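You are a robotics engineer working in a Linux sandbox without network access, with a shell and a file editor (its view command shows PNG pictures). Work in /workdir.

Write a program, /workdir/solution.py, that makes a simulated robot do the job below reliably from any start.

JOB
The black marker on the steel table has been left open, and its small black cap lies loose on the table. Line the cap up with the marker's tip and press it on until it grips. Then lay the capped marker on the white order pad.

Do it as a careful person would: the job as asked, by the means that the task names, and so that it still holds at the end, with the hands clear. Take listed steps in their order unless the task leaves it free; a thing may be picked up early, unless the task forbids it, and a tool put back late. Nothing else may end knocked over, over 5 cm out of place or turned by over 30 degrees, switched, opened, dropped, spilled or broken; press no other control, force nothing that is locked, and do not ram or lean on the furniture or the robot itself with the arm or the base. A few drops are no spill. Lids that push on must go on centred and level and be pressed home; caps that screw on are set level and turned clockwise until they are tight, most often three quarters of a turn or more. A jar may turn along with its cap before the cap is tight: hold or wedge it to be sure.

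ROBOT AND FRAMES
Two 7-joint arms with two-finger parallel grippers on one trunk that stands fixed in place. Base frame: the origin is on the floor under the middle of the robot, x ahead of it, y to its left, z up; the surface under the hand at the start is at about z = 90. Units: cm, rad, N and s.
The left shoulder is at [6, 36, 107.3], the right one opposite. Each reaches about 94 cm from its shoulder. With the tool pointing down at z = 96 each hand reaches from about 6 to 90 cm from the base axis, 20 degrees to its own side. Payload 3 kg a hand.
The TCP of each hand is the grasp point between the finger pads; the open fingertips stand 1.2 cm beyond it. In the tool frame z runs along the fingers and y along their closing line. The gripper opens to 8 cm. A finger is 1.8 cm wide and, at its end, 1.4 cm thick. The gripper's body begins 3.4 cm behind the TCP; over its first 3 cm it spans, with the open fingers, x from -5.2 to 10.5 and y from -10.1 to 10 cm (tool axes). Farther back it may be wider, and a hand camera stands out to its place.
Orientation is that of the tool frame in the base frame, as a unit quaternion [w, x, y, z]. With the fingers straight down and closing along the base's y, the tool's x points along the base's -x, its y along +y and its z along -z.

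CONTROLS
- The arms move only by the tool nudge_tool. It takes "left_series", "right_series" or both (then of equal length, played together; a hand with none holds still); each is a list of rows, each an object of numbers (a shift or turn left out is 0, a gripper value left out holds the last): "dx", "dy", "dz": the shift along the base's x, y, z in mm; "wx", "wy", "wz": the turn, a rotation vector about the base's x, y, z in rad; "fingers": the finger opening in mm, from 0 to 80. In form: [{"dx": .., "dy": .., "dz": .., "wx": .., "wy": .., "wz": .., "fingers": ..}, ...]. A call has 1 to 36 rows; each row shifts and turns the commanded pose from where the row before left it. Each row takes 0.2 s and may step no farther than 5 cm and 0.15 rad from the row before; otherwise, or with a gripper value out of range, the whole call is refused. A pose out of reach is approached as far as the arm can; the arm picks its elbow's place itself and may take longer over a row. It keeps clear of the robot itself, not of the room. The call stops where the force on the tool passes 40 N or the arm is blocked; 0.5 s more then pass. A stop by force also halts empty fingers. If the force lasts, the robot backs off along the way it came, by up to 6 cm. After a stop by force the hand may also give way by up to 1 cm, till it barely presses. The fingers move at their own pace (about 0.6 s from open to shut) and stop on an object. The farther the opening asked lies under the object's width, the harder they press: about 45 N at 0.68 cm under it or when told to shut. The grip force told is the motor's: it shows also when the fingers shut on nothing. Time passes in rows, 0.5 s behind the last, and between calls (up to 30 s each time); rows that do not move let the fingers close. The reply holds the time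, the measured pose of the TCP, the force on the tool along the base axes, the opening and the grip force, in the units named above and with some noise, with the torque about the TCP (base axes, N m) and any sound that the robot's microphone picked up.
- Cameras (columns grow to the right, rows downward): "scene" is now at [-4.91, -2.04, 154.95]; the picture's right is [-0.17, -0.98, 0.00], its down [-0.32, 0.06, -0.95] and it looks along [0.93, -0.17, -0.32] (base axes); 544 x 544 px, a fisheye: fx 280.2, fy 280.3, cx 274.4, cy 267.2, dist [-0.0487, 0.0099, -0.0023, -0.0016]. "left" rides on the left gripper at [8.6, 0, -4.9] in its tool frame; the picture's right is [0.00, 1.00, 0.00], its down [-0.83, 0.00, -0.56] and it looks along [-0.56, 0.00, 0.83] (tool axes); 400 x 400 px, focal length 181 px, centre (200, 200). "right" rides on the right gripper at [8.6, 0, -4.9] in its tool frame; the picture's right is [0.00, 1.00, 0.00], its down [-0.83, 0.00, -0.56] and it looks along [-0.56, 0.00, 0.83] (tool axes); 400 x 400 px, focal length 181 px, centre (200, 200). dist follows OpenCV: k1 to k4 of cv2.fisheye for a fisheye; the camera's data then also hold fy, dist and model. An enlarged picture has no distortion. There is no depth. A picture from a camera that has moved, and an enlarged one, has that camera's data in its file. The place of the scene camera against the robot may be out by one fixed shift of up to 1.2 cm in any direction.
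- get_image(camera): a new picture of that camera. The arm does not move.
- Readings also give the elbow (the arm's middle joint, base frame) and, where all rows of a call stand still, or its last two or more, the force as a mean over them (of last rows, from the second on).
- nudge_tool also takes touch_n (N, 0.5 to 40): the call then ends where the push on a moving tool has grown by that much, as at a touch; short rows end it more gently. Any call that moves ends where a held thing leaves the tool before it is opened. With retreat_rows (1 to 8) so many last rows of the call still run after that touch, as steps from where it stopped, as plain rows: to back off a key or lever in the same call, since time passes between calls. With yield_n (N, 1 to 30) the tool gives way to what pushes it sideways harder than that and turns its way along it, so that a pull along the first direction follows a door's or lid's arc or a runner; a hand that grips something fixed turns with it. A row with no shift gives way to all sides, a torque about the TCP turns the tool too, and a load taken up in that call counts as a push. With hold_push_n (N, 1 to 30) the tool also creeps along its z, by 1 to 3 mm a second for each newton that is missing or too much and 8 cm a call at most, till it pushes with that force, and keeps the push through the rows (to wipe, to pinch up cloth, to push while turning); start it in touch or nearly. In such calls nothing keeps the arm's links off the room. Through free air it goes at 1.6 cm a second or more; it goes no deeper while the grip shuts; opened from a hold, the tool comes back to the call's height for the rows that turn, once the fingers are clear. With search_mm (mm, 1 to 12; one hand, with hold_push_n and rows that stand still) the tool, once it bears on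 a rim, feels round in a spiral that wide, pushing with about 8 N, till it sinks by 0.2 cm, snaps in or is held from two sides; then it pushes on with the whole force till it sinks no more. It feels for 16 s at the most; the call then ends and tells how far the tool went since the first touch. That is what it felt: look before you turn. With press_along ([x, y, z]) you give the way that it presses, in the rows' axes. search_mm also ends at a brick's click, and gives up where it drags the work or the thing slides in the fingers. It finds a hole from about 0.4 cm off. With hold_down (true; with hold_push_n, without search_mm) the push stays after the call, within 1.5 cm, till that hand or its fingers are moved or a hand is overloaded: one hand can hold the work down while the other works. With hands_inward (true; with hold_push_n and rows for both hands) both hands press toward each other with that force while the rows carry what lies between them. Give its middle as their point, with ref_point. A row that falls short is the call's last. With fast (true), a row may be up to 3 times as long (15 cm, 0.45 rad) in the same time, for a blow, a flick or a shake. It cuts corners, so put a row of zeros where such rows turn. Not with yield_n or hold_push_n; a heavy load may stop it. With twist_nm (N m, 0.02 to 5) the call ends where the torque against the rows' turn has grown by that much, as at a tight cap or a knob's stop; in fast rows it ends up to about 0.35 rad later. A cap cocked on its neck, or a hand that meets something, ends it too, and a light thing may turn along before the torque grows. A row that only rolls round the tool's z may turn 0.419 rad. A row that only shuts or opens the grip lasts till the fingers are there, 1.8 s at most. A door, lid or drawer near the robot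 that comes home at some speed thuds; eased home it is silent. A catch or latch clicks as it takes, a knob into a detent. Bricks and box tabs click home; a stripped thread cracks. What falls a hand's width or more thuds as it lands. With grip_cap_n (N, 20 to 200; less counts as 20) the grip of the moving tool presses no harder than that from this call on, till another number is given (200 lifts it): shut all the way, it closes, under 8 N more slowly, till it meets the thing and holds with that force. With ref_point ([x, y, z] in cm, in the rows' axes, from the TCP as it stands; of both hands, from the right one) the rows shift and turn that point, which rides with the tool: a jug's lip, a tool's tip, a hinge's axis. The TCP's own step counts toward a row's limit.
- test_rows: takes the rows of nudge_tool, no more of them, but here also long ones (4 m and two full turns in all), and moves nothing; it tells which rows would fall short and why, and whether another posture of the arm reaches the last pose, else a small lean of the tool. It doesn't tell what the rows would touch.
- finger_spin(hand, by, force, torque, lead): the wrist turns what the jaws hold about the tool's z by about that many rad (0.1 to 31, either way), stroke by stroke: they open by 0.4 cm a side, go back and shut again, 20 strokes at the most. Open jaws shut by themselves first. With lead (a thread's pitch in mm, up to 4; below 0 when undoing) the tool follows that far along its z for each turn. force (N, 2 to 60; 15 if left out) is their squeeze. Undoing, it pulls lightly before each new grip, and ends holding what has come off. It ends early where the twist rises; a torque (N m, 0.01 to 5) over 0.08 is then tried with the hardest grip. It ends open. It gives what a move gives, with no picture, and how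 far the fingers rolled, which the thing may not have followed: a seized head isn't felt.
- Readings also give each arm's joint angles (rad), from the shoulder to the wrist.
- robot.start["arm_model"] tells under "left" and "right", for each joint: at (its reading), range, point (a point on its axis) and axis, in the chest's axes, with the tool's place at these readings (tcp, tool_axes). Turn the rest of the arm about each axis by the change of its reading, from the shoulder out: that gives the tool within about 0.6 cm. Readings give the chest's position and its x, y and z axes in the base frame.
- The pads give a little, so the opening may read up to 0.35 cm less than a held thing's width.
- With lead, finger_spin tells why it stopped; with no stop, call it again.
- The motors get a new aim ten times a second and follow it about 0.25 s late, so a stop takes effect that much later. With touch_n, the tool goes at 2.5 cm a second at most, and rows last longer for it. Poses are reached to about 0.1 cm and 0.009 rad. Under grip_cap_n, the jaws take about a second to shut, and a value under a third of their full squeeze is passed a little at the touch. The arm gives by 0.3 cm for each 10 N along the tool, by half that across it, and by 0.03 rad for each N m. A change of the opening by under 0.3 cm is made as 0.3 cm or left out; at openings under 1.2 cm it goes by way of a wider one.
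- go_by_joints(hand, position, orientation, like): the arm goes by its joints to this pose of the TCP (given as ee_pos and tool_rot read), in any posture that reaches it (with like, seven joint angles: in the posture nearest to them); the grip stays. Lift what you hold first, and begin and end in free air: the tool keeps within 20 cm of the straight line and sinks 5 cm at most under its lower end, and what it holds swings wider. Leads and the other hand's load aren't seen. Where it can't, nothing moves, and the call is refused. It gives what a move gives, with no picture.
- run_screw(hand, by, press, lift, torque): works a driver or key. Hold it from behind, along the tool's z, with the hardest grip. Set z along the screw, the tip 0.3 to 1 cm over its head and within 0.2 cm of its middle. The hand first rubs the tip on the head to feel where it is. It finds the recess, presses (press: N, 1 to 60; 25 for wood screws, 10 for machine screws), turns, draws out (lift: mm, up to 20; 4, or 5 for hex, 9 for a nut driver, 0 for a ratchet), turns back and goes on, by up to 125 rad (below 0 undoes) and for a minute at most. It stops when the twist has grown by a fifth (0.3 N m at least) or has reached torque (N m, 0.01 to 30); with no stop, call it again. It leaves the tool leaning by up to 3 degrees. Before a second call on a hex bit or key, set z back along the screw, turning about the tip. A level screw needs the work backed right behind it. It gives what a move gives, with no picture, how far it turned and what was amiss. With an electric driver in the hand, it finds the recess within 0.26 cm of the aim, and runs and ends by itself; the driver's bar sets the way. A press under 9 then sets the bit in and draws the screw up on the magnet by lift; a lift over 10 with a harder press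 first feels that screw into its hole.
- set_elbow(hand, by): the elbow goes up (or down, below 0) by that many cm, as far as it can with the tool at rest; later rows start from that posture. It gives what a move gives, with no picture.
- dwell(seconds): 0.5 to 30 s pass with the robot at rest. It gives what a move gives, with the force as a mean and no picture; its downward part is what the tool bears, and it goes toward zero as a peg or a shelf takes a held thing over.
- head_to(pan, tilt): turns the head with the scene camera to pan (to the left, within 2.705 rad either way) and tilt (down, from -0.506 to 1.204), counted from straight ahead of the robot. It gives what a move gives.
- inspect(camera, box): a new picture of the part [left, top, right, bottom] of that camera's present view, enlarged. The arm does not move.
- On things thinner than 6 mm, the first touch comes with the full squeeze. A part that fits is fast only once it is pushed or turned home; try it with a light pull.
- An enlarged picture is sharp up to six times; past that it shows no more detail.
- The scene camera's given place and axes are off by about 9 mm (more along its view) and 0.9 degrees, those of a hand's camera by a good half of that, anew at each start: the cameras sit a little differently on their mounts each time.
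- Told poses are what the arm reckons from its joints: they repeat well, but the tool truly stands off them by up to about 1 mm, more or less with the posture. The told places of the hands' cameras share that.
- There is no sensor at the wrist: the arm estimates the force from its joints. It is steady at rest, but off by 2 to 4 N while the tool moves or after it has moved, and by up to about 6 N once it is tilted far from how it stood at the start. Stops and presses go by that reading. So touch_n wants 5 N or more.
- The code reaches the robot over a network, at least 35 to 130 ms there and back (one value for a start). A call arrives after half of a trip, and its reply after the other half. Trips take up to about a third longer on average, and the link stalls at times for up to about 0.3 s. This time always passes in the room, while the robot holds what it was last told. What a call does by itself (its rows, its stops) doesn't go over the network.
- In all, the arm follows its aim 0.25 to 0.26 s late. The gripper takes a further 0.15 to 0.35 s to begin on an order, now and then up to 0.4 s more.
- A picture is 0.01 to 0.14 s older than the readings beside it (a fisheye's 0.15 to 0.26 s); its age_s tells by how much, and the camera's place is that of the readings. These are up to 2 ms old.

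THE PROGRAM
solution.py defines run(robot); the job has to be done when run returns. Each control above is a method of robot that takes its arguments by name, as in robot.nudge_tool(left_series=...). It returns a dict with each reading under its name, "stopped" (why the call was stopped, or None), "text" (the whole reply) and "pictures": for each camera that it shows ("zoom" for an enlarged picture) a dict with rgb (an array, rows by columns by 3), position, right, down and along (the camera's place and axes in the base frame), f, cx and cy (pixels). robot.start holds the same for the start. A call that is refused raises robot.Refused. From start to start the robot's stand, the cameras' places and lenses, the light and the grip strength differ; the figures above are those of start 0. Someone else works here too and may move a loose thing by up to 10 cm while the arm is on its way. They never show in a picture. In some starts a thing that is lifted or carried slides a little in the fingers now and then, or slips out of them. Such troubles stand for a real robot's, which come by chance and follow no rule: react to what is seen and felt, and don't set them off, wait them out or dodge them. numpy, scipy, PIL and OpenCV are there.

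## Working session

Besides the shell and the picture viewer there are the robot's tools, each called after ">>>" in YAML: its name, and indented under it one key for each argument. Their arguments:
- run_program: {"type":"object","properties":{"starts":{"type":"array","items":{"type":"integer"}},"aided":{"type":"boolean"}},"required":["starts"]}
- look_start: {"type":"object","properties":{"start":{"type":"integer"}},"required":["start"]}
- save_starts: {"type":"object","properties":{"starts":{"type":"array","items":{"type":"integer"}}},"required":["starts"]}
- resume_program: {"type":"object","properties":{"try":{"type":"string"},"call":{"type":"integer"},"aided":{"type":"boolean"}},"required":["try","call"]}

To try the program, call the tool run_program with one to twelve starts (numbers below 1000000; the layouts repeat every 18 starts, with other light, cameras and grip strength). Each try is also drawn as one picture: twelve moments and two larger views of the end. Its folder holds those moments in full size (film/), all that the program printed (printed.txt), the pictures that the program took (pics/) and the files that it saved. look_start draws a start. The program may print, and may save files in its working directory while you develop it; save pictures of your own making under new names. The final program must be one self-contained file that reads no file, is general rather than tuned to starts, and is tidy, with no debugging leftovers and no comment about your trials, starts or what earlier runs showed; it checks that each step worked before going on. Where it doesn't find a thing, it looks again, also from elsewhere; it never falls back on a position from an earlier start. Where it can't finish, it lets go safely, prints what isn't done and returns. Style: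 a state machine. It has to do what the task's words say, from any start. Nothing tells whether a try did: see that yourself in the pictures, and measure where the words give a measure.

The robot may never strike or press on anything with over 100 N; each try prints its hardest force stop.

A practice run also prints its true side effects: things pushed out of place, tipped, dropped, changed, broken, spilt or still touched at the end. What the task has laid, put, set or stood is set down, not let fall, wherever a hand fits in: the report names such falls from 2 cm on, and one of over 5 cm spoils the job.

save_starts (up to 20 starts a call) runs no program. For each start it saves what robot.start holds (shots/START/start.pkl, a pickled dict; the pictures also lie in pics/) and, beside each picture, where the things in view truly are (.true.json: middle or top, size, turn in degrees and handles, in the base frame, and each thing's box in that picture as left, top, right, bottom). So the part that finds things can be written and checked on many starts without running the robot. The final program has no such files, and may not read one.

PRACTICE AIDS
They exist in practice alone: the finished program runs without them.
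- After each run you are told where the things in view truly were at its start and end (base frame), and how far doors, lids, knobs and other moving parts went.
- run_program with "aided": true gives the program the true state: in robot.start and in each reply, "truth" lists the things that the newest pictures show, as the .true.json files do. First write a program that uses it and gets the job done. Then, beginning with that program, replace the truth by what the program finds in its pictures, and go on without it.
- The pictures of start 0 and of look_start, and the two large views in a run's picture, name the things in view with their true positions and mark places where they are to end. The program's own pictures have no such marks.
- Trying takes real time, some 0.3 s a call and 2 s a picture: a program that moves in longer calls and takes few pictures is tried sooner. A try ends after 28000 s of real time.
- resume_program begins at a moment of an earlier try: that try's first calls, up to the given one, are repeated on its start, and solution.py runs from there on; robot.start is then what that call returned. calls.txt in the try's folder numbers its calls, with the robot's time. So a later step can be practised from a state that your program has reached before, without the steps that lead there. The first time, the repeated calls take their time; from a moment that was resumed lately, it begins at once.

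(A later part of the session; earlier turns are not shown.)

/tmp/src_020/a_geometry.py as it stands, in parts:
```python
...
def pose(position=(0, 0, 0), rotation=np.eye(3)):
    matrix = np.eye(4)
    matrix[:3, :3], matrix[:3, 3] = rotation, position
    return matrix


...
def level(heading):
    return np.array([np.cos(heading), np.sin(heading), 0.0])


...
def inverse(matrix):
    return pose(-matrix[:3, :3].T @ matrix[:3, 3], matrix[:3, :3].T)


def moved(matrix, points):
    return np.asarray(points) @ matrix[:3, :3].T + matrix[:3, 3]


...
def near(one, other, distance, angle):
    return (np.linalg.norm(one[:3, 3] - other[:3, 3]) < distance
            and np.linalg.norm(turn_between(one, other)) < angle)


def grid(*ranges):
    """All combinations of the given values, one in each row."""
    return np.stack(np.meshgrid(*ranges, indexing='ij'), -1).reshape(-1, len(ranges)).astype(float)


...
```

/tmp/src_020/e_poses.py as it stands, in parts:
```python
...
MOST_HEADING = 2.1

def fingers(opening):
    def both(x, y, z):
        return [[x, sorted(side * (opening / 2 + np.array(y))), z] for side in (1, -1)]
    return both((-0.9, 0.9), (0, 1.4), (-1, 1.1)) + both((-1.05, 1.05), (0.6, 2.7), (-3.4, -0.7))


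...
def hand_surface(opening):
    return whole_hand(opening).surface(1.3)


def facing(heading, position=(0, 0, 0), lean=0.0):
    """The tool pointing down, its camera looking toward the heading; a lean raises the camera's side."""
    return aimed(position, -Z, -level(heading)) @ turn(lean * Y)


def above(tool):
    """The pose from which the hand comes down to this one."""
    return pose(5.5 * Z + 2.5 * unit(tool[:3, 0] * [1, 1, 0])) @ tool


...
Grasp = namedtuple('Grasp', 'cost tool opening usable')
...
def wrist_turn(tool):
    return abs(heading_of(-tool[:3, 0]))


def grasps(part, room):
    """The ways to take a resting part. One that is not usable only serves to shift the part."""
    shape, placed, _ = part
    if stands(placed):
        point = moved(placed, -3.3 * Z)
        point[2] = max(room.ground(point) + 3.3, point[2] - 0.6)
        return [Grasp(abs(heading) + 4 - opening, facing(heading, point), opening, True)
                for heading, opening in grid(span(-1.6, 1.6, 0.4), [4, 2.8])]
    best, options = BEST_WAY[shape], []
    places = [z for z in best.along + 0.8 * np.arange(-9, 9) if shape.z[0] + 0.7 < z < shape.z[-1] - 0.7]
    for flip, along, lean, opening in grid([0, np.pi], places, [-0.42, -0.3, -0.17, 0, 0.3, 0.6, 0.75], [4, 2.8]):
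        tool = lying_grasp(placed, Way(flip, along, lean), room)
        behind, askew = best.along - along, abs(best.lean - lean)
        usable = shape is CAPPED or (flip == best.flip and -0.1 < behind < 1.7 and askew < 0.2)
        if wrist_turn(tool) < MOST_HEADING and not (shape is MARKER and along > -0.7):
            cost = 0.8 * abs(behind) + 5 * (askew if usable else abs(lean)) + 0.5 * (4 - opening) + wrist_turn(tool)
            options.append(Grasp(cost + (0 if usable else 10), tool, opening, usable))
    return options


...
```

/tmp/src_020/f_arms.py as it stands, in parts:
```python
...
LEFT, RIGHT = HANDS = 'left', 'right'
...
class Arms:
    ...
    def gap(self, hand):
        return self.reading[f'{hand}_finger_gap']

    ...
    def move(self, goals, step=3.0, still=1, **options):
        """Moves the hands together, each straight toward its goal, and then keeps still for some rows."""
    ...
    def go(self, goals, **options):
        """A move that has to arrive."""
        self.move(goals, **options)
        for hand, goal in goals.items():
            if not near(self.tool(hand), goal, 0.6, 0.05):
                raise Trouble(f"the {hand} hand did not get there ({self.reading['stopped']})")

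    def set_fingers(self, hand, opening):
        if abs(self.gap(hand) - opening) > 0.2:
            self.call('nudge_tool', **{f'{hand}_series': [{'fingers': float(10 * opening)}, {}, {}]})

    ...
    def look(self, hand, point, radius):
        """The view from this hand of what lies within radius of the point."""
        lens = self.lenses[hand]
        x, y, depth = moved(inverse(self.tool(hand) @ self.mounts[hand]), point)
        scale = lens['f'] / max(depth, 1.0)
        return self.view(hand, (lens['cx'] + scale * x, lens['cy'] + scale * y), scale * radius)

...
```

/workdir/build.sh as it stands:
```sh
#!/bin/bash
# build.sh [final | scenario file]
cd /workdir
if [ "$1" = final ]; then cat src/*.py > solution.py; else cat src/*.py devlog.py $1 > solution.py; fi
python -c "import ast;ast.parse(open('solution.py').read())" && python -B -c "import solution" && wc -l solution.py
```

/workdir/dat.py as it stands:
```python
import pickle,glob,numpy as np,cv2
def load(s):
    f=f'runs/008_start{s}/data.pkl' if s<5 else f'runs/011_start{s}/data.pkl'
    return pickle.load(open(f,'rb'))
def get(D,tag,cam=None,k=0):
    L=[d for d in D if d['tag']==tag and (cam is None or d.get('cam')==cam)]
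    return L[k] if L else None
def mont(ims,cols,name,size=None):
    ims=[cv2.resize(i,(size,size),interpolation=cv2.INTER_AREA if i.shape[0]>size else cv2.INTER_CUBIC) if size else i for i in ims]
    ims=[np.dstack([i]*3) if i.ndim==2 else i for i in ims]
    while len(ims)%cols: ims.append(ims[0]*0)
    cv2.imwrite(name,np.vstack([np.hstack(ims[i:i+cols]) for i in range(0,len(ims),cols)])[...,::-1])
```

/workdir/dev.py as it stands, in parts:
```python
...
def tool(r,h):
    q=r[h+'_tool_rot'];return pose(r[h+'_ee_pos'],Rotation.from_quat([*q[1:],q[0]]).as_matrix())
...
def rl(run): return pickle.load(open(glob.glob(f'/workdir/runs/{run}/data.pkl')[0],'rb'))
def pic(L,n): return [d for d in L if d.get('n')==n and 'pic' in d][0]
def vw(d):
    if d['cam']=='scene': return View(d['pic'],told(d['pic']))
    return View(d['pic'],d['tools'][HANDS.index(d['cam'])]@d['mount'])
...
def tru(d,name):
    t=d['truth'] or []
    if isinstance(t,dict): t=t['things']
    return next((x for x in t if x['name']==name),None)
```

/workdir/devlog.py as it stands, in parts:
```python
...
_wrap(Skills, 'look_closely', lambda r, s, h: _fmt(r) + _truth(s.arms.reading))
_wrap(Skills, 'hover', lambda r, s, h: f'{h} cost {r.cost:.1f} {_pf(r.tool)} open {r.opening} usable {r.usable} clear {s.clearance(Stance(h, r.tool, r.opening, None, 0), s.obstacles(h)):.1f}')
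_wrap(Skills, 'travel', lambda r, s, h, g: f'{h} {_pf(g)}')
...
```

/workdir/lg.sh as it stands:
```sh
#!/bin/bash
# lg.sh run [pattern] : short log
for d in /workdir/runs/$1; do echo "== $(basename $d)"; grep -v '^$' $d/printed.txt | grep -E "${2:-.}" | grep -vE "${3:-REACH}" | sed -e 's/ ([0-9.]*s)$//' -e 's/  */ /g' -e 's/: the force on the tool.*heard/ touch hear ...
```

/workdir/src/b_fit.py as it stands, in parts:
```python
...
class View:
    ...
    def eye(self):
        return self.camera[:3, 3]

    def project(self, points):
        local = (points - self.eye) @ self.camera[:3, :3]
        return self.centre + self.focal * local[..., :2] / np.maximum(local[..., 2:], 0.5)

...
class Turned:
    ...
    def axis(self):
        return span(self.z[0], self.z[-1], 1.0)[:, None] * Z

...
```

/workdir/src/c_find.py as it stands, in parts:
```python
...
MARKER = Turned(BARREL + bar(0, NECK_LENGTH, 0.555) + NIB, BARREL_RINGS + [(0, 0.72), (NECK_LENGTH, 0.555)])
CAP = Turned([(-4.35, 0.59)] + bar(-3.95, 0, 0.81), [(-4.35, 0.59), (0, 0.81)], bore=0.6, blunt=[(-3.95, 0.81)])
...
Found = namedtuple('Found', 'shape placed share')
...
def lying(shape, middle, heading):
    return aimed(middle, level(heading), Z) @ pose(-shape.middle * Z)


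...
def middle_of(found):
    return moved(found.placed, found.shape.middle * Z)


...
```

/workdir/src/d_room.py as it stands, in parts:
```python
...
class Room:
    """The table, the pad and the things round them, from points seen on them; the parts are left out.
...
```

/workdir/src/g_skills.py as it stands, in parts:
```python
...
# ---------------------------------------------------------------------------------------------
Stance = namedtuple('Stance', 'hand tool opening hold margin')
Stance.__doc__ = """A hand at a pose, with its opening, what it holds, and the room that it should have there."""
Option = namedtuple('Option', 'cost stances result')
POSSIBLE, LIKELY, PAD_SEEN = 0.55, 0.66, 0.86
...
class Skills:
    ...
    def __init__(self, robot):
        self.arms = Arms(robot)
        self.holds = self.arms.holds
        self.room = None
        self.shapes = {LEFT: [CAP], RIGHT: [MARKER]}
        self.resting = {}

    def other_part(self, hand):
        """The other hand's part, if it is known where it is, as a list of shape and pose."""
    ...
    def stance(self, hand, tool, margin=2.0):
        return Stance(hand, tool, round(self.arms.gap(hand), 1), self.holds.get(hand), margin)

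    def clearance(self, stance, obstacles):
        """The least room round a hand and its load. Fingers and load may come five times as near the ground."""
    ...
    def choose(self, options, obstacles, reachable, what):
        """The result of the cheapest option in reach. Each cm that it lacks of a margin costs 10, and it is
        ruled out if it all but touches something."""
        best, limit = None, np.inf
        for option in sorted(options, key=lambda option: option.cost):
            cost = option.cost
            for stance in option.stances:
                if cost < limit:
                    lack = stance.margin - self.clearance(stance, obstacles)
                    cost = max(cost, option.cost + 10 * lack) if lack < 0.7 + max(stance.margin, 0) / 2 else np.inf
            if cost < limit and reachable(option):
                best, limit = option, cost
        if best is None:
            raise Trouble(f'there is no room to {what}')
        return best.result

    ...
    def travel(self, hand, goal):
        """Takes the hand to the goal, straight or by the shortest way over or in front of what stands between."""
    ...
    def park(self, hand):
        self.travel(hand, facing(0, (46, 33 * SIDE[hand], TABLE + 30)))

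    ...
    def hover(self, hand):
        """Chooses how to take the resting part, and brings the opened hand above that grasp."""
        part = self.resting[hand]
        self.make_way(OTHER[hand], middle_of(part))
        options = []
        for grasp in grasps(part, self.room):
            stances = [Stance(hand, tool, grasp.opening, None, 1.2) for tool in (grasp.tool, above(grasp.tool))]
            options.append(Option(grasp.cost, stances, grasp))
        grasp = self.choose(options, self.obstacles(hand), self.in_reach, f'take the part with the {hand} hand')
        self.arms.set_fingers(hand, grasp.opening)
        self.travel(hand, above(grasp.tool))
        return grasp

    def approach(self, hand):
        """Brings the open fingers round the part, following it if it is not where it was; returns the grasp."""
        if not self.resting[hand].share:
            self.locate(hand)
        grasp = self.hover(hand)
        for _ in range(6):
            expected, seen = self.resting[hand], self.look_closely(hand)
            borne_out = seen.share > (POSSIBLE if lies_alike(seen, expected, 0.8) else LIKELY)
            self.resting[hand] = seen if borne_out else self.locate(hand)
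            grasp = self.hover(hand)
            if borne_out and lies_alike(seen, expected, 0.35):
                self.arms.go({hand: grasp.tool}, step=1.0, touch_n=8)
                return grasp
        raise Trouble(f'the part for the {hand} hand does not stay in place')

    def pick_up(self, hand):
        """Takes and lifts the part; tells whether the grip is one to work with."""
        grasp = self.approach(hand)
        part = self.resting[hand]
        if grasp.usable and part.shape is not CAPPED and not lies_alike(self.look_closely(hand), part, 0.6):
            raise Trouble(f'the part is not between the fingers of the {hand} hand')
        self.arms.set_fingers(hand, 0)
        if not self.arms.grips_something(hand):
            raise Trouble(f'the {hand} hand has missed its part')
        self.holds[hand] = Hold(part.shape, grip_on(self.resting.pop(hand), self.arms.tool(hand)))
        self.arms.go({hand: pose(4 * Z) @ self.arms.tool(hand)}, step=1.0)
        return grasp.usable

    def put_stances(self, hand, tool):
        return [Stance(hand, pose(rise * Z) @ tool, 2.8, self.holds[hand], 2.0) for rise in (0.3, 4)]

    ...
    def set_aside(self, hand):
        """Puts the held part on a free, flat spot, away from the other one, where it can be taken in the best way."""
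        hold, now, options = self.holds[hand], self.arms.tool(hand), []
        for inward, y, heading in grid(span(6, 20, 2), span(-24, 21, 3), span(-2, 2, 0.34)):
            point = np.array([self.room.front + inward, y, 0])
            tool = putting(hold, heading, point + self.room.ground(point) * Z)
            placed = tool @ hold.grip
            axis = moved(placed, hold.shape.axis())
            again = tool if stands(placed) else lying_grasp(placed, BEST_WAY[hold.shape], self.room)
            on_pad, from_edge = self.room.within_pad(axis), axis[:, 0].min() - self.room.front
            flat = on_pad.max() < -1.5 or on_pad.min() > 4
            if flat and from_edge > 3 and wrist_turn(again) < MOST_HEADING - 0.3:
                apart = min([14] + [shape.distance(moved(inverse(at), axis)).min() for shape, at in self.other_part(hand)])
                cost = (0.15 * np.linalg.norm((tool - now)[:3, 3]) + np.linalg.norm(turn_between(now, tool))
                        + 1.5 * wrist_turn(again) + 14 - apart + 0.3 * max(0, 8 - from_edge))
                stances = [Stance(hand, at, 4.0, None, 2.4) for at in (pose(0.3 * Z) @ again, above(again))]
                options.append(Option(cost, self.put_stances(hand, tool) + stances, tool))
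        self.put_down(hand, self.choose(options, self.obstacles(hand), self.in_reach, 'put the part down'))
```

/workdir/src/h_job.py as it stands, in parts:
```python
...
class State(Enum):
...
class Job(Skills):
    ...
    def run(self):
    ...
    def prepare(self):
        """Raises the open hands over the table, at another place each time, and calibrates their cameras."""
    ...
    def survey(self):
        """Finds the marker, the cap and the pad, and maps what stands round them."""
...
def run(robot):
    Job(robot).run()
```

View /tmp/a.png

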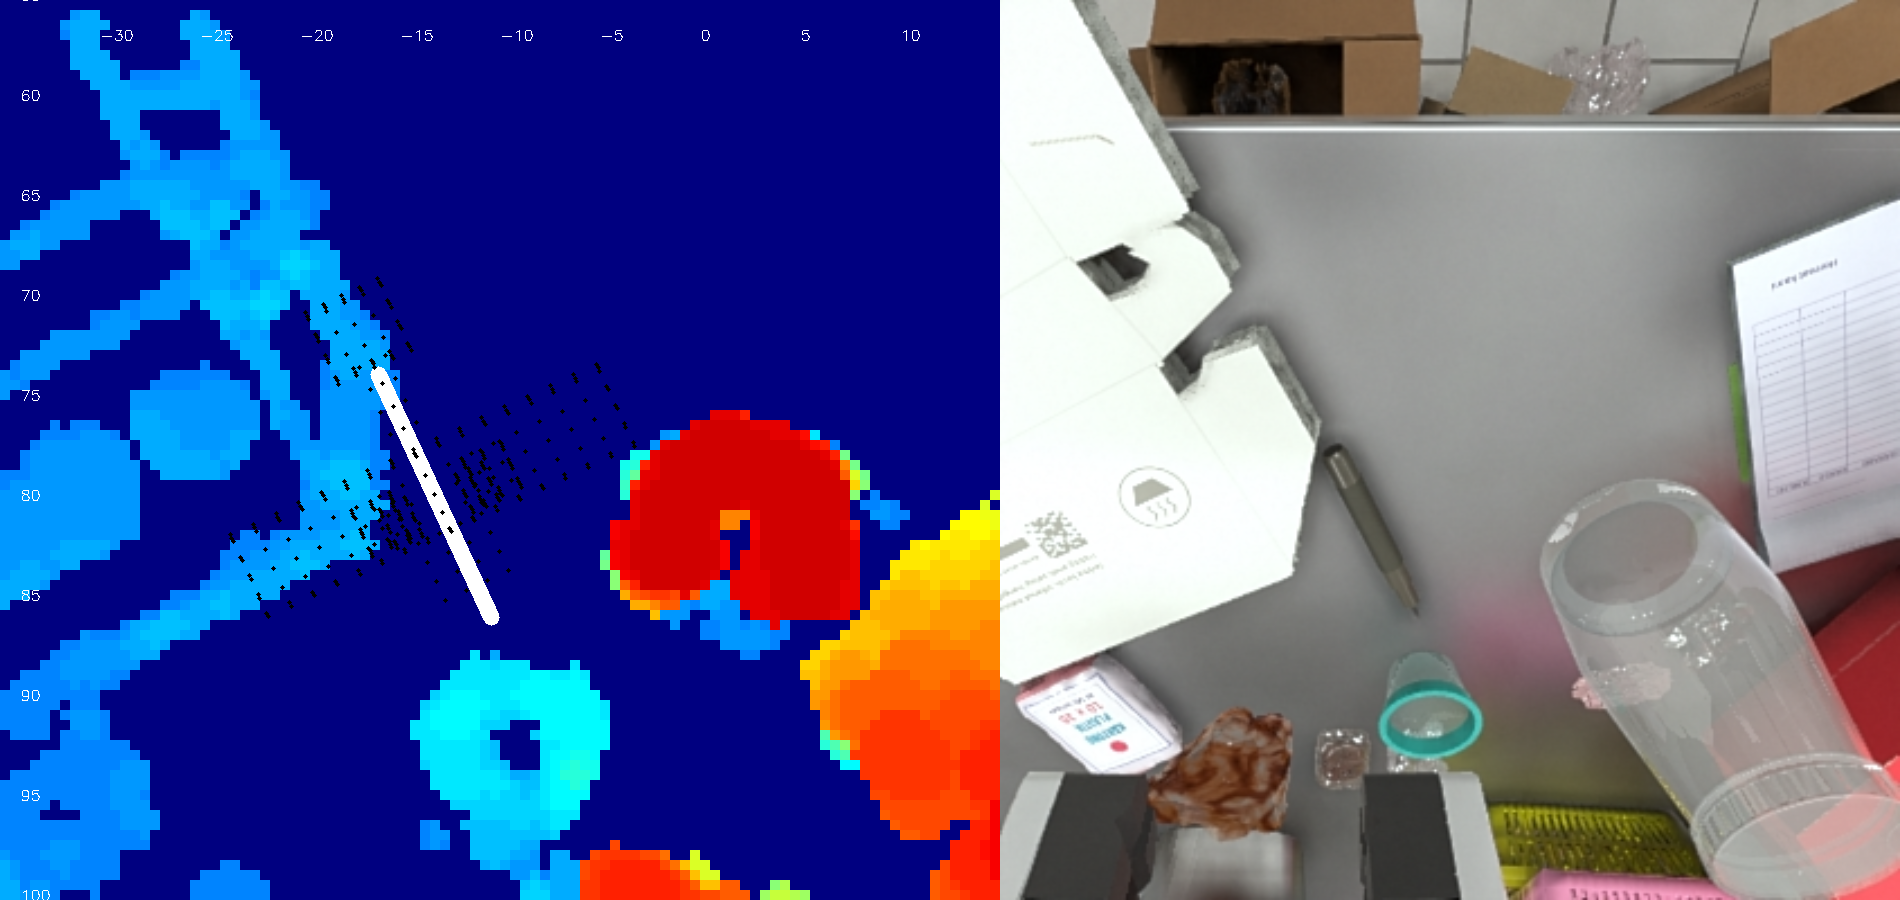

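```bash
cd /workdir && python - <<'EOF'
from dev import *
L=rl('021_start109')
d=pic(L,65); v=vw(d)
def back(px,z):
    u=(np.array(px,float)+.5)/900*400-.5; r=v.camera[:3,:3]@np.append((u-v.centre)/v.focal,1); return (v.eye+r*(z-v.eye[2])/r[2]).round(1)
print('top',[back((x-1000,y),92.5) for x,y in ((1258,342),(1313,437),(1293,574),(1200,610))])
print('low',[back((x-1000,y),90.3) for x,y in ((1268,327),(1320,425),(1300,565))])
print('bottle',[back((x-1000,y),93) for x,y in ((1540,555),(1640,480),(1710,500))])
def boxes(im,v,tool,bs,k):
    for b in np.array(bs,float):
        C=grid(*b); P=(v.project(moved(tool,C))+.5)*k
        for i in range(8):
            for j in range(i):
                if (C[i]!=C[j]).sum()==1: cv2.line(im,tuple(P[i].astype(int)),tuple(P[j].astype(int)),(0,255,0),1)
ims=[]
L=rl('021_start100')
ns=[d['n'] for d in L if 'pic' in d]; print([(d['n'],d['cam']) for d in L if 'pic' in d])
for n in (8,):
    d=pic(L,n); v=vw(d); im=cv2.resize((255*(v.rgb/255.)**.7).astype('uint8'),(800,800),interpolation=cv2.INTER_CUBIC)
    boxes(im,v,d['tools'][1],fingers(8),2); ims.append(im)
d=[d for d in L if 'pic' in d and d['cam']=='left' and d['n']>70][0]; v=vw(d); im=cv2.resize((255*(v.rgb/255.)**.7).astype('uint8'),(800,800),interpolation=cv2.INTER_CUBIC)
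boxes(im,v,d['tools'][1],fingers(d['gaps'][1]),2); ims.append(im)
cv2.imwrite('/tmp/a.png',np.hstack(ims)[...,::-1])
EOF
```

```text
top [array([ 67.5, -19.6,  92.5]), array([ 72.4, -17.1,  92.5]), array([ 81.2, -18.3,  92.5]), array([ 84. , -23.9,  92.5])]
low [array([ 67.5, -19.3,  90.3]), array([ 72.8, -16.7,  90.3]), array([ 82.3, -17.9,  90.3])]
bottle [array([79.5, -4.5, 93. ]), array([74.7, -0.2, 93. ]), array([75.9,  3.7, 93. ])]
[(4, 'scene'), (5, 'left'), (6, 'left'), (7, 'right'), (8, 'right'), (9, 'right'), (10, 'right'), (11, 'right'), (12, 'right'), (13, 'right'), (15, 'left'), (16, 'right'), (18, 'left'), (19, 'right'), (21, 'left'), (22, 'right'), (24, 'left'), (25, 'right'), (27, 'left'), (28, 'right'), (35, 'left'), (40, 'left'), (54, 'right'), (60, 'right'), (77, 'left'), (78, 'right'), (79, 'scene'), (83, 'left'), (84, 'right'), (85, 'scene'), (105, 'left'), (131, 'right'), (132, 'right'), (140, 'right')]
```

View /tmp/a.png

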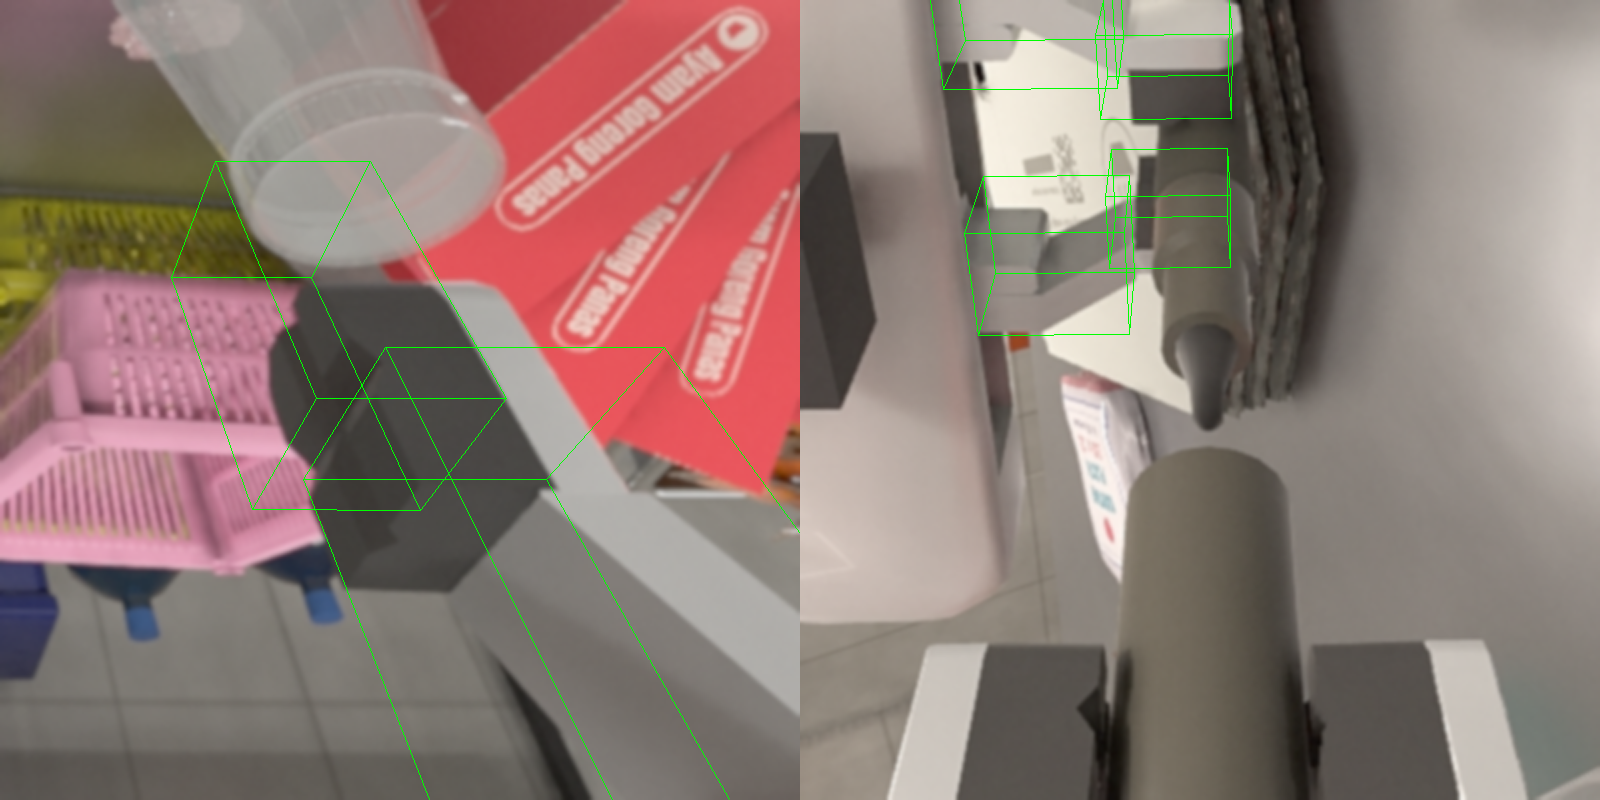

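```bash
cd /workdir && python - <<'EOF'
from dev import *
L=rl('021_start100')
d=dict(pic(L,8)); d['mount']=pic(L,9)['mount']; v=vw(d); T=d['tools'][1]
C=inverse(T)@v.camera
for name,px in (('tip outer',(500,285)),('kink',(628,490)),('slant outer end',(800,615)),('slant face inner start',(553,492)),('slant face inner end',(800,705)),('pad tip',(440,283)),('pad base',(553,488))):
    u=(np.array(px,float)+.5)/2-.5; r=C[:3,:3]@np.append((u-v.centre)/v.focal,1)
    print(name,[(C[:3,3]+r*(x-C[0,3])/r[0]-[0,4,0]).round(2) for x in (0.72,0.9,1.05)])
EOF
```

```text
tip outer [array([0.72, 1.44, 0.92]), array([0.9 , 1.3 , 0.81]), array([1.05, 1.18, 0.71])]
kink [array([ 0.72,  1.43, -0.63]), array([ 0.9,  1.3, -0.7]), array([ 1.05,  1.18, -0.77])]
slant outer end [array([ 0.72,  2.04, -1.36]), array([ 0.9 ,  1.89, -1.42]), array([ 1.05,  1.76, -1.47])]
slant face inner start [array([ 0.72,  0.9 , -0.64]), array([ 0.9 ,  0.78, -0.72]), array([ 1.05,  0.67, -0.79])]
slant face inner end [array([ 0.72,  1.66, -1.81]), array([ 0.9 ,  1.52, -1.87]), array([ 1.05,  1.4 , -1.91])]
pad tip [array([0.72, 0.95, 0.93]), array([0.9 , 0.83, 0.82]), array([1.05, 0.72, 0.73])]
pad base [array([ 0.72,  0.92, -0.62]), array([ 0.9 ,  0.79, -0.7 ]), array([ 1.05,  0.69, -0.76])]
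```

```bash
cd /workdir && python - <<'EOF'
def sub(f,a,b):
    s=open(f).read(); assert s.count(a)==1,(f,a,s.count(a)); open(f,'w').write(s.replace(a,b))
e='src/e_poses.py'; g='src/g_skills.py'
sub(e,'''def fingers(opening):
    def both(x, y, z):
        return [[x, sorted(side * (opening / 2 + np.array(y))), z] for side in (1, -1)]
    return both((-0.9, 0.9), (0, 1.4), (-1, 1.1)) + both((-1.05, 1.05), (0.6, 2.7), (-3.4, -0.7))
''','''def fingers(opening):
    return [[x, sorted(side * (opening / 2 + np.array(y))), z] for x, y, z in FINGER for side in (1, -1)]
''')
sub(e,'''PALM = ''','''FINGER = [[(-0.9, 0.9), (0, 1.4), (-1.3, 1.1)], [(-1, 1), (0.6, 2.05), (-2.1, -1.1)], [(-1, 1), (0.6, 2.7), (-3.4, -1.9)]]
PALM = ''')
sub(e,'''    for flip, along, lean, opening in grid([0, np.pi], places, [-0.42, -0.3, -0.17, 0, 0.3, 0.6, 0.75], [4, 2.8]):
''','''    openings = [4, 2.8] + [2.3] * (shape is not CAP)
    for flip, along, lean, opening in grid([0, np.pi], places, [-0.42, -0.3, -0.17, 0, 0.3, 0.6, 0.75], openings):
''')
sub(e,'0.5 * (4 - opening) + wrist_turn','0.4 * (4 - opening) ** 3 + wrist_turn')
sub(g,'''Stance = namedtuple('Stance', 'hand tool opening hold margin')
Stance.__doc__ = """A hand at a pose, with its opening, what it holds, and the room that it should have there."""
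''','''Stance = namedtuple('Stance', 'hand tool opening hold margin least')
Stance.__doc__ = """A hand at a pose, its opening and its load, with the room that it should have and must have."""
''')
sub(g,'''        return Stance(hand, tool, round(self.arms.gap(hand), 1), self.holds.get(hand), margin)
''','''        least = min(margin, margin / 2) - 0.7
        return Stance(hand, tool, round(self.arms.gap(hand), 1), self.holds.get(hand), margin, least)
''')
sub(g,'''        """The result of the cheapest option in reach. Each cm that it lacks of a margin costs 10, and it is
        ruled out if it all but touches something."""
''','''        """The result of the cheapest option that has room and is in reach; each cm lacking of a margin costs 10."""
''')
sub(g,'''                    lack = stance.margin - self.clearance(stance, obstacles)
                    cost = max(cost, option.cost + 10 * lack) if lack < 0.7 + max(stance.margin, 0) / 2 else np.inf
''','''                    room = self.clearance(stance, obstacles)
                    cost = max(cost, option.cost + 10 * (stance.margin - room)) if room > stance.least else np.inf
''')
sub(g,'''            stances = [Stance(hand, tool, grasp.opening, None, 1.2) for tool in (grasp.tool, above(grasp.tool))]
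            options.append(Option(grasp.cost, stances, grasp))
''','''            # The map is fuller than the things are, and the hand comes down by touch: a tight fit may be tried.
            stances = [Stance(hand, tool, grasp.opening, None, 1.2, -1.0) for tool in (grasp.tool, above(grasp.tool))]
            failures = sum(near(grasp.tool, tool, 0.6, 0.1) for tool in self.failed_grasps)
            options.append(Option(grasp.cost + 12 * failures, stances, grasp))
''')
sub(g,'''        self.resting = {}
''','''        self.resting = {}
        self.failed_grasps = []
''')
sub(g,'''                self.arms.go({hand: grasp.tool}, step=1.0, touch_n=8)
                return grasp
''','''                self.failed_grasps.append(grasp.tool)
                self.arms.go({hand: grasp.tool}, step=1.0, touch_n=8)
                return grasp
''')
sub(g,'''        self.arms.go({hand: pose(4 * Z) @ self.arms.tool(hand)}, step=1.0)
        return grasp.usable''','''        self.failed_grasps.clear()
        self.arms.go({hand: pose(4 * Z) @ self.arms.tool(hand)}, step=1.0)
        return grasp.usable''')
sub(g,'self.holds[hand], 2.0) for rise','self.holds[hand], 2.0, 0.3) for rise')
sub(g,'4.0, None, 2.4) for at','4.0, None, 2.4, 0.3) for at')
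sub('devlog.py','None, 0)','None, 0, 0)')
EOF
cat > t_slot.py <<'EOF'
from dev import *
import sys
def load(run):
    L=rl(run); r=[d for d in L if 'room' in d][0]
    off=np.array([*(np.array(tru(pic(L,5),'order pad')['centre'])[:2]-[70.8,11.8]),0]).round()
    return Room(r['room'].astype(float),r['pad'],[Found(s,p,1) for s,p in zip((MARKER,CAP),r['parts'])]),off
POLY=np.array([(56,-24.5),(66,-20.6),(67.5,-19.3),(72.8,-16.7),(82.3,-17.9),(85,-24),(90,-34),(50,-40)],np.float32)
def true_dist(W):
    def cyl(c,r,top): 
        a=np.hypot(*(W[:,:2]-c).T)-r; b=W[:,2]-top; return np.hypot(np.maximum(a,0),np.maximum(b,0))+np.minimum(np.maximum(a,b),0)
    a=-np.array([cv2.pointPolygonTest(POLY,(float(x),float(y)),True) for x,y in W[:,:2]]); b=W[:,2]-92.5
    bl=np.hypot(np.maximum(a,0),np.maximum(b,0))+np.minimum(np.maximum(a,b),0)
    return np.array([cyl((80.9,1.7),5.15,108.8).min(),bl.min(),cyl((92,-10),3.0,96).min()])
class S(Skills):
    def __init__(s,room): s.room=room; s.failed_grasps=[]
def pick(sk,part):
    options=[Option(g.cost,[Stance(RIGHT,t,g.opening,None,1.2,-1.0) for t in (g.tool,above(g.tool))],g) for g in grasps(part,sk.room)]
    return sk.choose(options,[],lambda o:True,'x')
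rooms=[load(r) for r in sys.argv[1:]]
for d,a in grid([5,7,9,10],np.radians(np.arange(-100,61,20))):
    c=np.array([74.3,-9.5,90.75])+d*level(a); h=np.radians(12)
    for k in range(30):
        P=lying(MARKER,c,h); td=true_dist(moved(P,MARKER.axis()))-.75
        if td[1]>0.1: break
        h-=0; c=c+[0,.2,0]; h+=np.radians(2)*np.sign(c[0]-74)
    if td.min()<0 : continue
    out=[]
    for room,off in rooms:
        try:
            g=pick(S(room),Found(MARKER,pose(off)@P,1)); T=pose(-off)@g.tool
            t=true_dist(moved(T,hand_surface(g.opening)))
            out.append(f"{'U' if g.usable else 'r'}{g.opening} {'bot blk cup'.split()[t.argmin()]} {t.min():4.1f}")
        except Trouble: out.append('NONE         ')
    print(f'{d:.0f} {np.degrees(a):4.0f}',c[:2].round(1),round(np.degrees(h)),'gap',td.round(1),'|',' | '.join(out))
EOF
python t_slot.py 021_start109 021_start100 021_start101 021_start114 021_start115
```

```text
5 -100 [ 73.4 -14.4] 12 gap [8.9 1.3 8.7] | r2.3 blk  0.0 | r2.3 blk  0.0 | r2.8 blk  0.0 | r2.8 blk  0.0 | r2.3 blk  0.0
5  -80 [ 75.2 -14.4] 12 gap [8.9 1.  7. ] | r2.3 blk  0.0 | r2.3 blk  0.0 | r2.3 blk  0.0 | NONE          | NONE         
5  -60 [ 76.8 -13.8] 12 gap [8.4 1.2 5.3] | U2.3 blk  0.0 | r2.8 blk  0.2 | r2.3 blk  0.0 | r2.3 blk  0.4 | r2.3 bot  0.1
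5  -40 [ 78.1 -12.7] 12 gap [7.6 2.1 3.7] | U2.3 bot  0.7 | U2.3 bot  0.7 | U2.3 blk  0.8 | U2.8 blk  0.6 | U2.3 bot  0.7
5  -20 [ 79.  -11.2] 12 gap [6.3 3.4 2.7] | U2.8 bot  1.0 | U2.3 bot  1.0 | U2.8 bot  1.0 | U2.3 bot  1.0 | U2.3 bot  1.0
5    0 [79.3 -9.5] 12 gap [4.7 5.1 2.7] | r2.8 bot  1.8 | r2.8 bot  1.6 | r2.3 bot  1.8 | r2.3 bot  1.8 | r2.8 bot  1.0
5   20 [79.  -7.8] 12 gap [3.  6.8 3.7] | r4.0 bot  1.7 | r4.0 bot  1.7 | r4.0 bot  1.7 | r4.0 bot  1.7 | r4.0 bot  1.2
5   40 [78.1 -6.3] 12 gap [1.3 8.4 5.2] | r4.0 bot  2.3 | r4.0 bot  2.3 | r4.0 bot  2.3 | r4.0 bot  2.3 | U4.0 bot  0.5
7 -100 [ 73.1 -15.8] 6 gap [10.9  0.2  9.5] | r2.3 blk -0.0 | r2.3 blk  0.0 | r2.3 blk  0.0 | r4.0 blk -2.2 | r2.3 blk  0.0
7  -40 [ 79.7 -14. ] 12 gap [9.2 0.6 2.6] | U2.3 blk  0.0 | U2.3 blk -0.1 | r2.3 bot  0.2 | r2.8 bot -0.0 | U2.3 blk  0.0
7  -20 [ 80.9 -11.9] 12 gap [7.4 2.8 0.9] | r2.8 bot  0.7 | U4.0 bot  0.0 | r2.8 blk  0.6 | r2.8 blk  0.8 | U4.0 bot  0.0
7    0 [81.3 -9.5] 12 gap [5.1 5.3 0.8] | r4.0 bot  1.5 | r2.8 bot  1.5 | r2.3 bot  1.5 | r2.8 bot  1.3 | r2.8 bot  1.3
7   20 [80.9 -7.1] 12 gap [2.7 7.6 2.5] | r4.0 bot  1.7 | r4.0 bot  1.7 | r4.0 bot  1.7 | r4.0 bot  1.7 | r4.0 bot  1.1
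7   40 [79.7 -5. ] 12 gap [0.4 9.6 4.9] | r4.0 bot  1.4 | r4.0 bot  1.4 | r4.0 blk  1.6 | r4.0 blk  1.6 | r4.0 bot  0.9
9  -40 [ 81.2 -10.9] 56 gap [2.2 0.1 4.7] | U4.0 cup  2.8 | U4.0 cup  2.8 | U4.0 cup  2.8 | U4.0 cup  2.8 | U4.0 cup  2.8
9   20 [82.8 -6.4] 12 gap [2.4 8.5 1.9] | r4.0 bot  0.2 | r4.0 bot  0.2 | r4.0 bot  0.2 | r4.0 bot  0.2 | r4.0 bot  0.2
10  -40 [ 82.  -10.5] 66 gap [1.3 0.1 5.2] | U4.0 blk  1.4 | U4.0 cup  2.2 | U4.0 cup  2.2 | U4.0 blk  1.4 | U4.0 blk  1.4
10   20 [83.7 -6.1] 12 gap [2.3 9.  1.8] | NONE          | NONE          | NONE          | NONE          | NONE         
```

```bash
cd /workdir && W=230 ./lg.sh '020_start105' '.' 'find_parts|camera_err' | sed -n 18,42p; sed -n 76,84p runs/020_start105/calls.txt
```

```text
 [62 #57] look_closely MARKER [75.16 -9.13 88.99] -168 sh 0.58 TRUE ker[76.2, -8.9, 90.8]-78.0/90 cap[62.1, 15.4, 96.8]-106.0/0
 [65 #60] travel right [ 65.67 -9.51 114. ] r[0. 0. 0.]
 [65 #64] oriented MARKER [76.17 -8.91 91.24] 12 sh 0.77 TRUE ker[76.2, -8.9, 90.8]-78.0/90 cap[62.1, 15.4, 96.8]-106.0/0
 [75 #69] travel right [ 67.95 -10.61 96.9 ] r[ 0. 0. 12.]
 [75 #69] hover right cost 14.0 [ 70.39 -10.1 91.4 ] r[ 0. 0. 12.] open 4.0 usable False clear -0.6
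 [75 #70] look_closely MARKER [75.92 -9. 91.13] 12 sh 0.84 TRUE ker[76.2, -8.9, 90.8]-78.0/90 cap[62.1, 15.4, 96.8]-106.0/0
 [79 #79] travel right [ 67.7 -10.72 96.9 ] r[ 0. 0. 12.]
 [79 #79] hover right cost 14.6 [ 70.15 -10.21 91.4 ] r[ 0. 0. 12.] open 2.8 usable False clear -0.6
 [86 #82] call ['right_series'] stopped=stopped in row 5 (right hand): the held thing left the tool; the commanded pose is now the measured one heard=None
TAKE_MARKER: the part has slipped out of the right hand
 [88 #83] recover ==> TAKE_MARKER
 [93 #89] travel right [ 71.93 -9.07 114. ] r[0. 0. 0.]
 [93 #91] oriented MARKER [76.05 -8.63 90.94] 12 sh 0.86 TRUE ker[75.8, -8.6, 90.8]-78.0/90 cap[62.1, 15.4, 96.8]-106.0/0
 [102 #100] travel right [ 67.84 -10.43 96.9 ] r[ 0. 0. 12.]
 [102 #100] hover right cost 14.1 [70.28 -9.9 91.4 ] r[ 0. 0. 12.] open 4.0 usable False clear -0.5
 [102 #101] look_closely MARKER [75.73 -8.67 91.03] 12 sh 0.89 TRUE ker[75.8, -8.6, 90.8]-78.0/90 cap[62.1, 15.4, 96.8]-106.0/0
 [105 #108] travel right [ 68.3 -10.29 96.9 ] r[ 0. 0. 12.]
 [105 #108] hover right cost 13.4 [70.74 -9.76 91.4 ] r[ 0. 0. 12.] open 4.0 usable False clear -0.6
 [111 #111] pick_up right gap 1.36 F 37.0 grip [-8.52 0. 0.47] [-1. 0. 0.02]
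 [123 #134] travel right [ 62.67 -14.11 95.07] r[ 1. -1. 95.]
 [126 #136] call ['right_series'] stopped=stopped in row 4 (right hand) touch heard=None
 [130 #138] let_go right MARKER [62.18 -9.03 91.09] 96 sh 1.00
 [130 #138] take_marker ==> TAKE_MARKER
 [133 #142] travel right [ 62.53 -12.61 96.9 ] r[ 0. 0. 96.]
 [133 #142] hover right cost 1.7 [ 62.29 -10.13 91.4 ] r[ 0. 0. 96.] open 4.0 usable True clear 1.5
76 76.7 s test_rows
77 78.1 s nudge_tool
78 78.3 s test_rows
79 79.3 s nudge_tool
80 82.6 s nudge_tool
81 84.5 s nudge_tool
82 85.9 s nudge_tool
83 87.6 s nudge_tool
84 87.7 s test_rows
```

```bash
cd /workdir && python - <<'EOF'
def sub(f,a,b):
    s=open(f).read(); assert s.count(a)==1,(f,a,s.count(a)); open(f,'w').write(s.replace(a,b))
e='src/e_poses.py'
sub(e,'''        if wrist_turn(tool) < MOST_HEADING and not (shape is MARKER and along > -0.7):
            cost = 0.8 * abs(behind) + 5 * (askew if usable else abs(lean)) + 0.4 * (4 - opening) ** 3 + wrist_turn(tool)
            options.append(Grasp(cost + (0 if usable else 10), tool, opening, usable))
''','''        if wrist_turn(tool) < MOST_HEADING and not (shape is MARKER and along > -0.7):
            cost = (0.8 * abs(behind) + (5 * askew if usable else 10 + 5 * abs(lean)) + wrist_turn(tool)
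                    + 0.4 * (4 - opening) ** 3 + 10 * max(0, shape.z[0] + 1.3 - along))
            options.append(Grasp(cost, tool, opening, usable))
''')
EOF
cat sc_neg.py
```

```text
def scenario(job):
    """Dev: hard negatives, then topple the cap and photograph it."""
    arms = job.arms
    job.prepare()
    def true(name):
        t = arms.reading['truth']; t = t['things'] if isinstance(t, dict) else t
        return next((x for x in t if x['name'] == name), None)
    for hand in HANDS:
        point = arms.tool(hand)[:3, 3] * [1, 1, 0] + [8, 0, TABLE]
        wide = arms.look(hand, point, 27)
        if hand == RIGHT: cap = np.array(true('marker cap')['centre'])
        for shape, count in ((MARKER, 3), (CAP, 6)):
            for guess in find_parts(wide, Plan(point, 32, 0.3), [shape], arms.blockers())[:count]:
                arms.look(hand, middle_of(guess), 0.6 * shape.length + 3.5)
    arms.go({RIGHT: facing(0, (46, -33, 120))})
    arms.set_fingers(LEFT, 0)
    rng = np.random.default_rng(int(abs(arms.robot.start['left_ee_pos'][0]) * 100))
    d = level(rng.uniform(0.2, 1.5))
    arms.go({LEFT: facing(0, cap - 3.2 * d + 8 * Z)})
    arms.go({LEFT: facing(0, (cap - 3.2 * d) * [1, 1, 0] + 94.6 * Z)})
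    arms.move({LEFT: facing(0, (cap + 0.8 * d) * [1, 1, 0] + 94.6 * Z)}, step=1.0)
    arms.go({LEFT: facing(0, cap + 8 * Z)})
    arms.set_fingers(LEFT, 4)
    arms.go({LEFT: facing(0, cap + [-6, 0, 22])})
    arms.look(LEFT, cap, 17); t = true('marker cap'); print(t); cap = np.array(t['centre'])
    arms.look(LEFT, cap, 6.1)
    for off in ([-10, -8, 29], [0, 12, 33], [-2.5, 0, 6.5]):
        arms.go({LEFT: facing(0, cap + off + [0, 0, 0])}, still=2)
        arms.look(LEFT, cap, 6.1)
```

```bash
cd /workdir && cat > sc_slot.py <<'EOF'


def scenario(job):
    """Dev: after the survey, push the marker to an awkward place."""
    arms = job.arms
    job.prepare(); job.survey()
    def true():
        arms.look(RIGHT, middle_of(job.resting[RIGHT]), 20)
        t = arms.reading['truth']; t = t['things'] if isinstance(t, dict) else t
        m = next(x for x in t if x['name'] == 'marker'); return np.array(m['centre']), m['yaw']
    job.park(LEFT)
    seed = int(abs(arms.robot.start['left_ee_pos'][0]) * 100)
    side, ahead = [(-3.0, 4), (-4.2, 2.5), (-3.5, 6.5), (3.0, 6.5), (3.5, 5), (-4.5, 0), (0, 7.5), (-2.5, 5.5)][seed % 8]
    arms.set_fingers(RIGHT, 0)
    h = np.radians(12); a, n = level(h), level(h + np.pi / 2)
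    def push(p, q):
        p, q = p * [1, 1, 0] + 91.5 * Z, q * [1, 1, 0] + 91.5 * Z
        job.travel(RIGHT, facing(h, p + 6 * Z)); arms.move({RIGHT: facing(h, p)}, step=1.0)
        arms.move({RIGHT: facing(h, q)}, step=0.25); arms.move({RIGHT: facing(h, q + 6 * Z)}, step=1.0)
    c, _ = true()
    job.travel(RIGHT, facing(h, c + [-5, 0, 9])); c, _ = true()
    if side:
        s = np.sign(side); push(c - 0.7 * a - s * 3.0 * n, c - 0.7 * a + (side - s * 2.15) * n); c, yaw = true(); print('PUSHED', c, yaw)
        h = np.radians((yaw + 180) % 180 - 90); a = level(h)
    if ahead:
        push(c - 8.5 * a, c + (ahead - 7.55) * a)
    print('PUSHED', side, ahead, true())
    arms.set_fingers(RIGHT, 8); job.park(RIGHT)
    old = job.prepare
    def once():
        job.prepare = old
        return State.TAKE_CAP
    job.prepare = once
    job.run()
EOF
./build.sh sc_slot.py; python - <<'EOF'
import pickle,glob
for i in range(18):
    s=pickle.load(open(f'/workdir/shots/{i}/start.pkl','rb')); print(i,int(abs(s['left_ee_pos'][0])*100)%8,end='; ')
EOF
```

```text
1730 solution.py
0 2; 1 3; 2 6; 3 2; 4 2; 5 5; 6 4; 7 4; 8 2; 9 5; 10 4; 11 2; 12 3; 13 4; 14 1; 15 5; 16 2; 17 5; 
```

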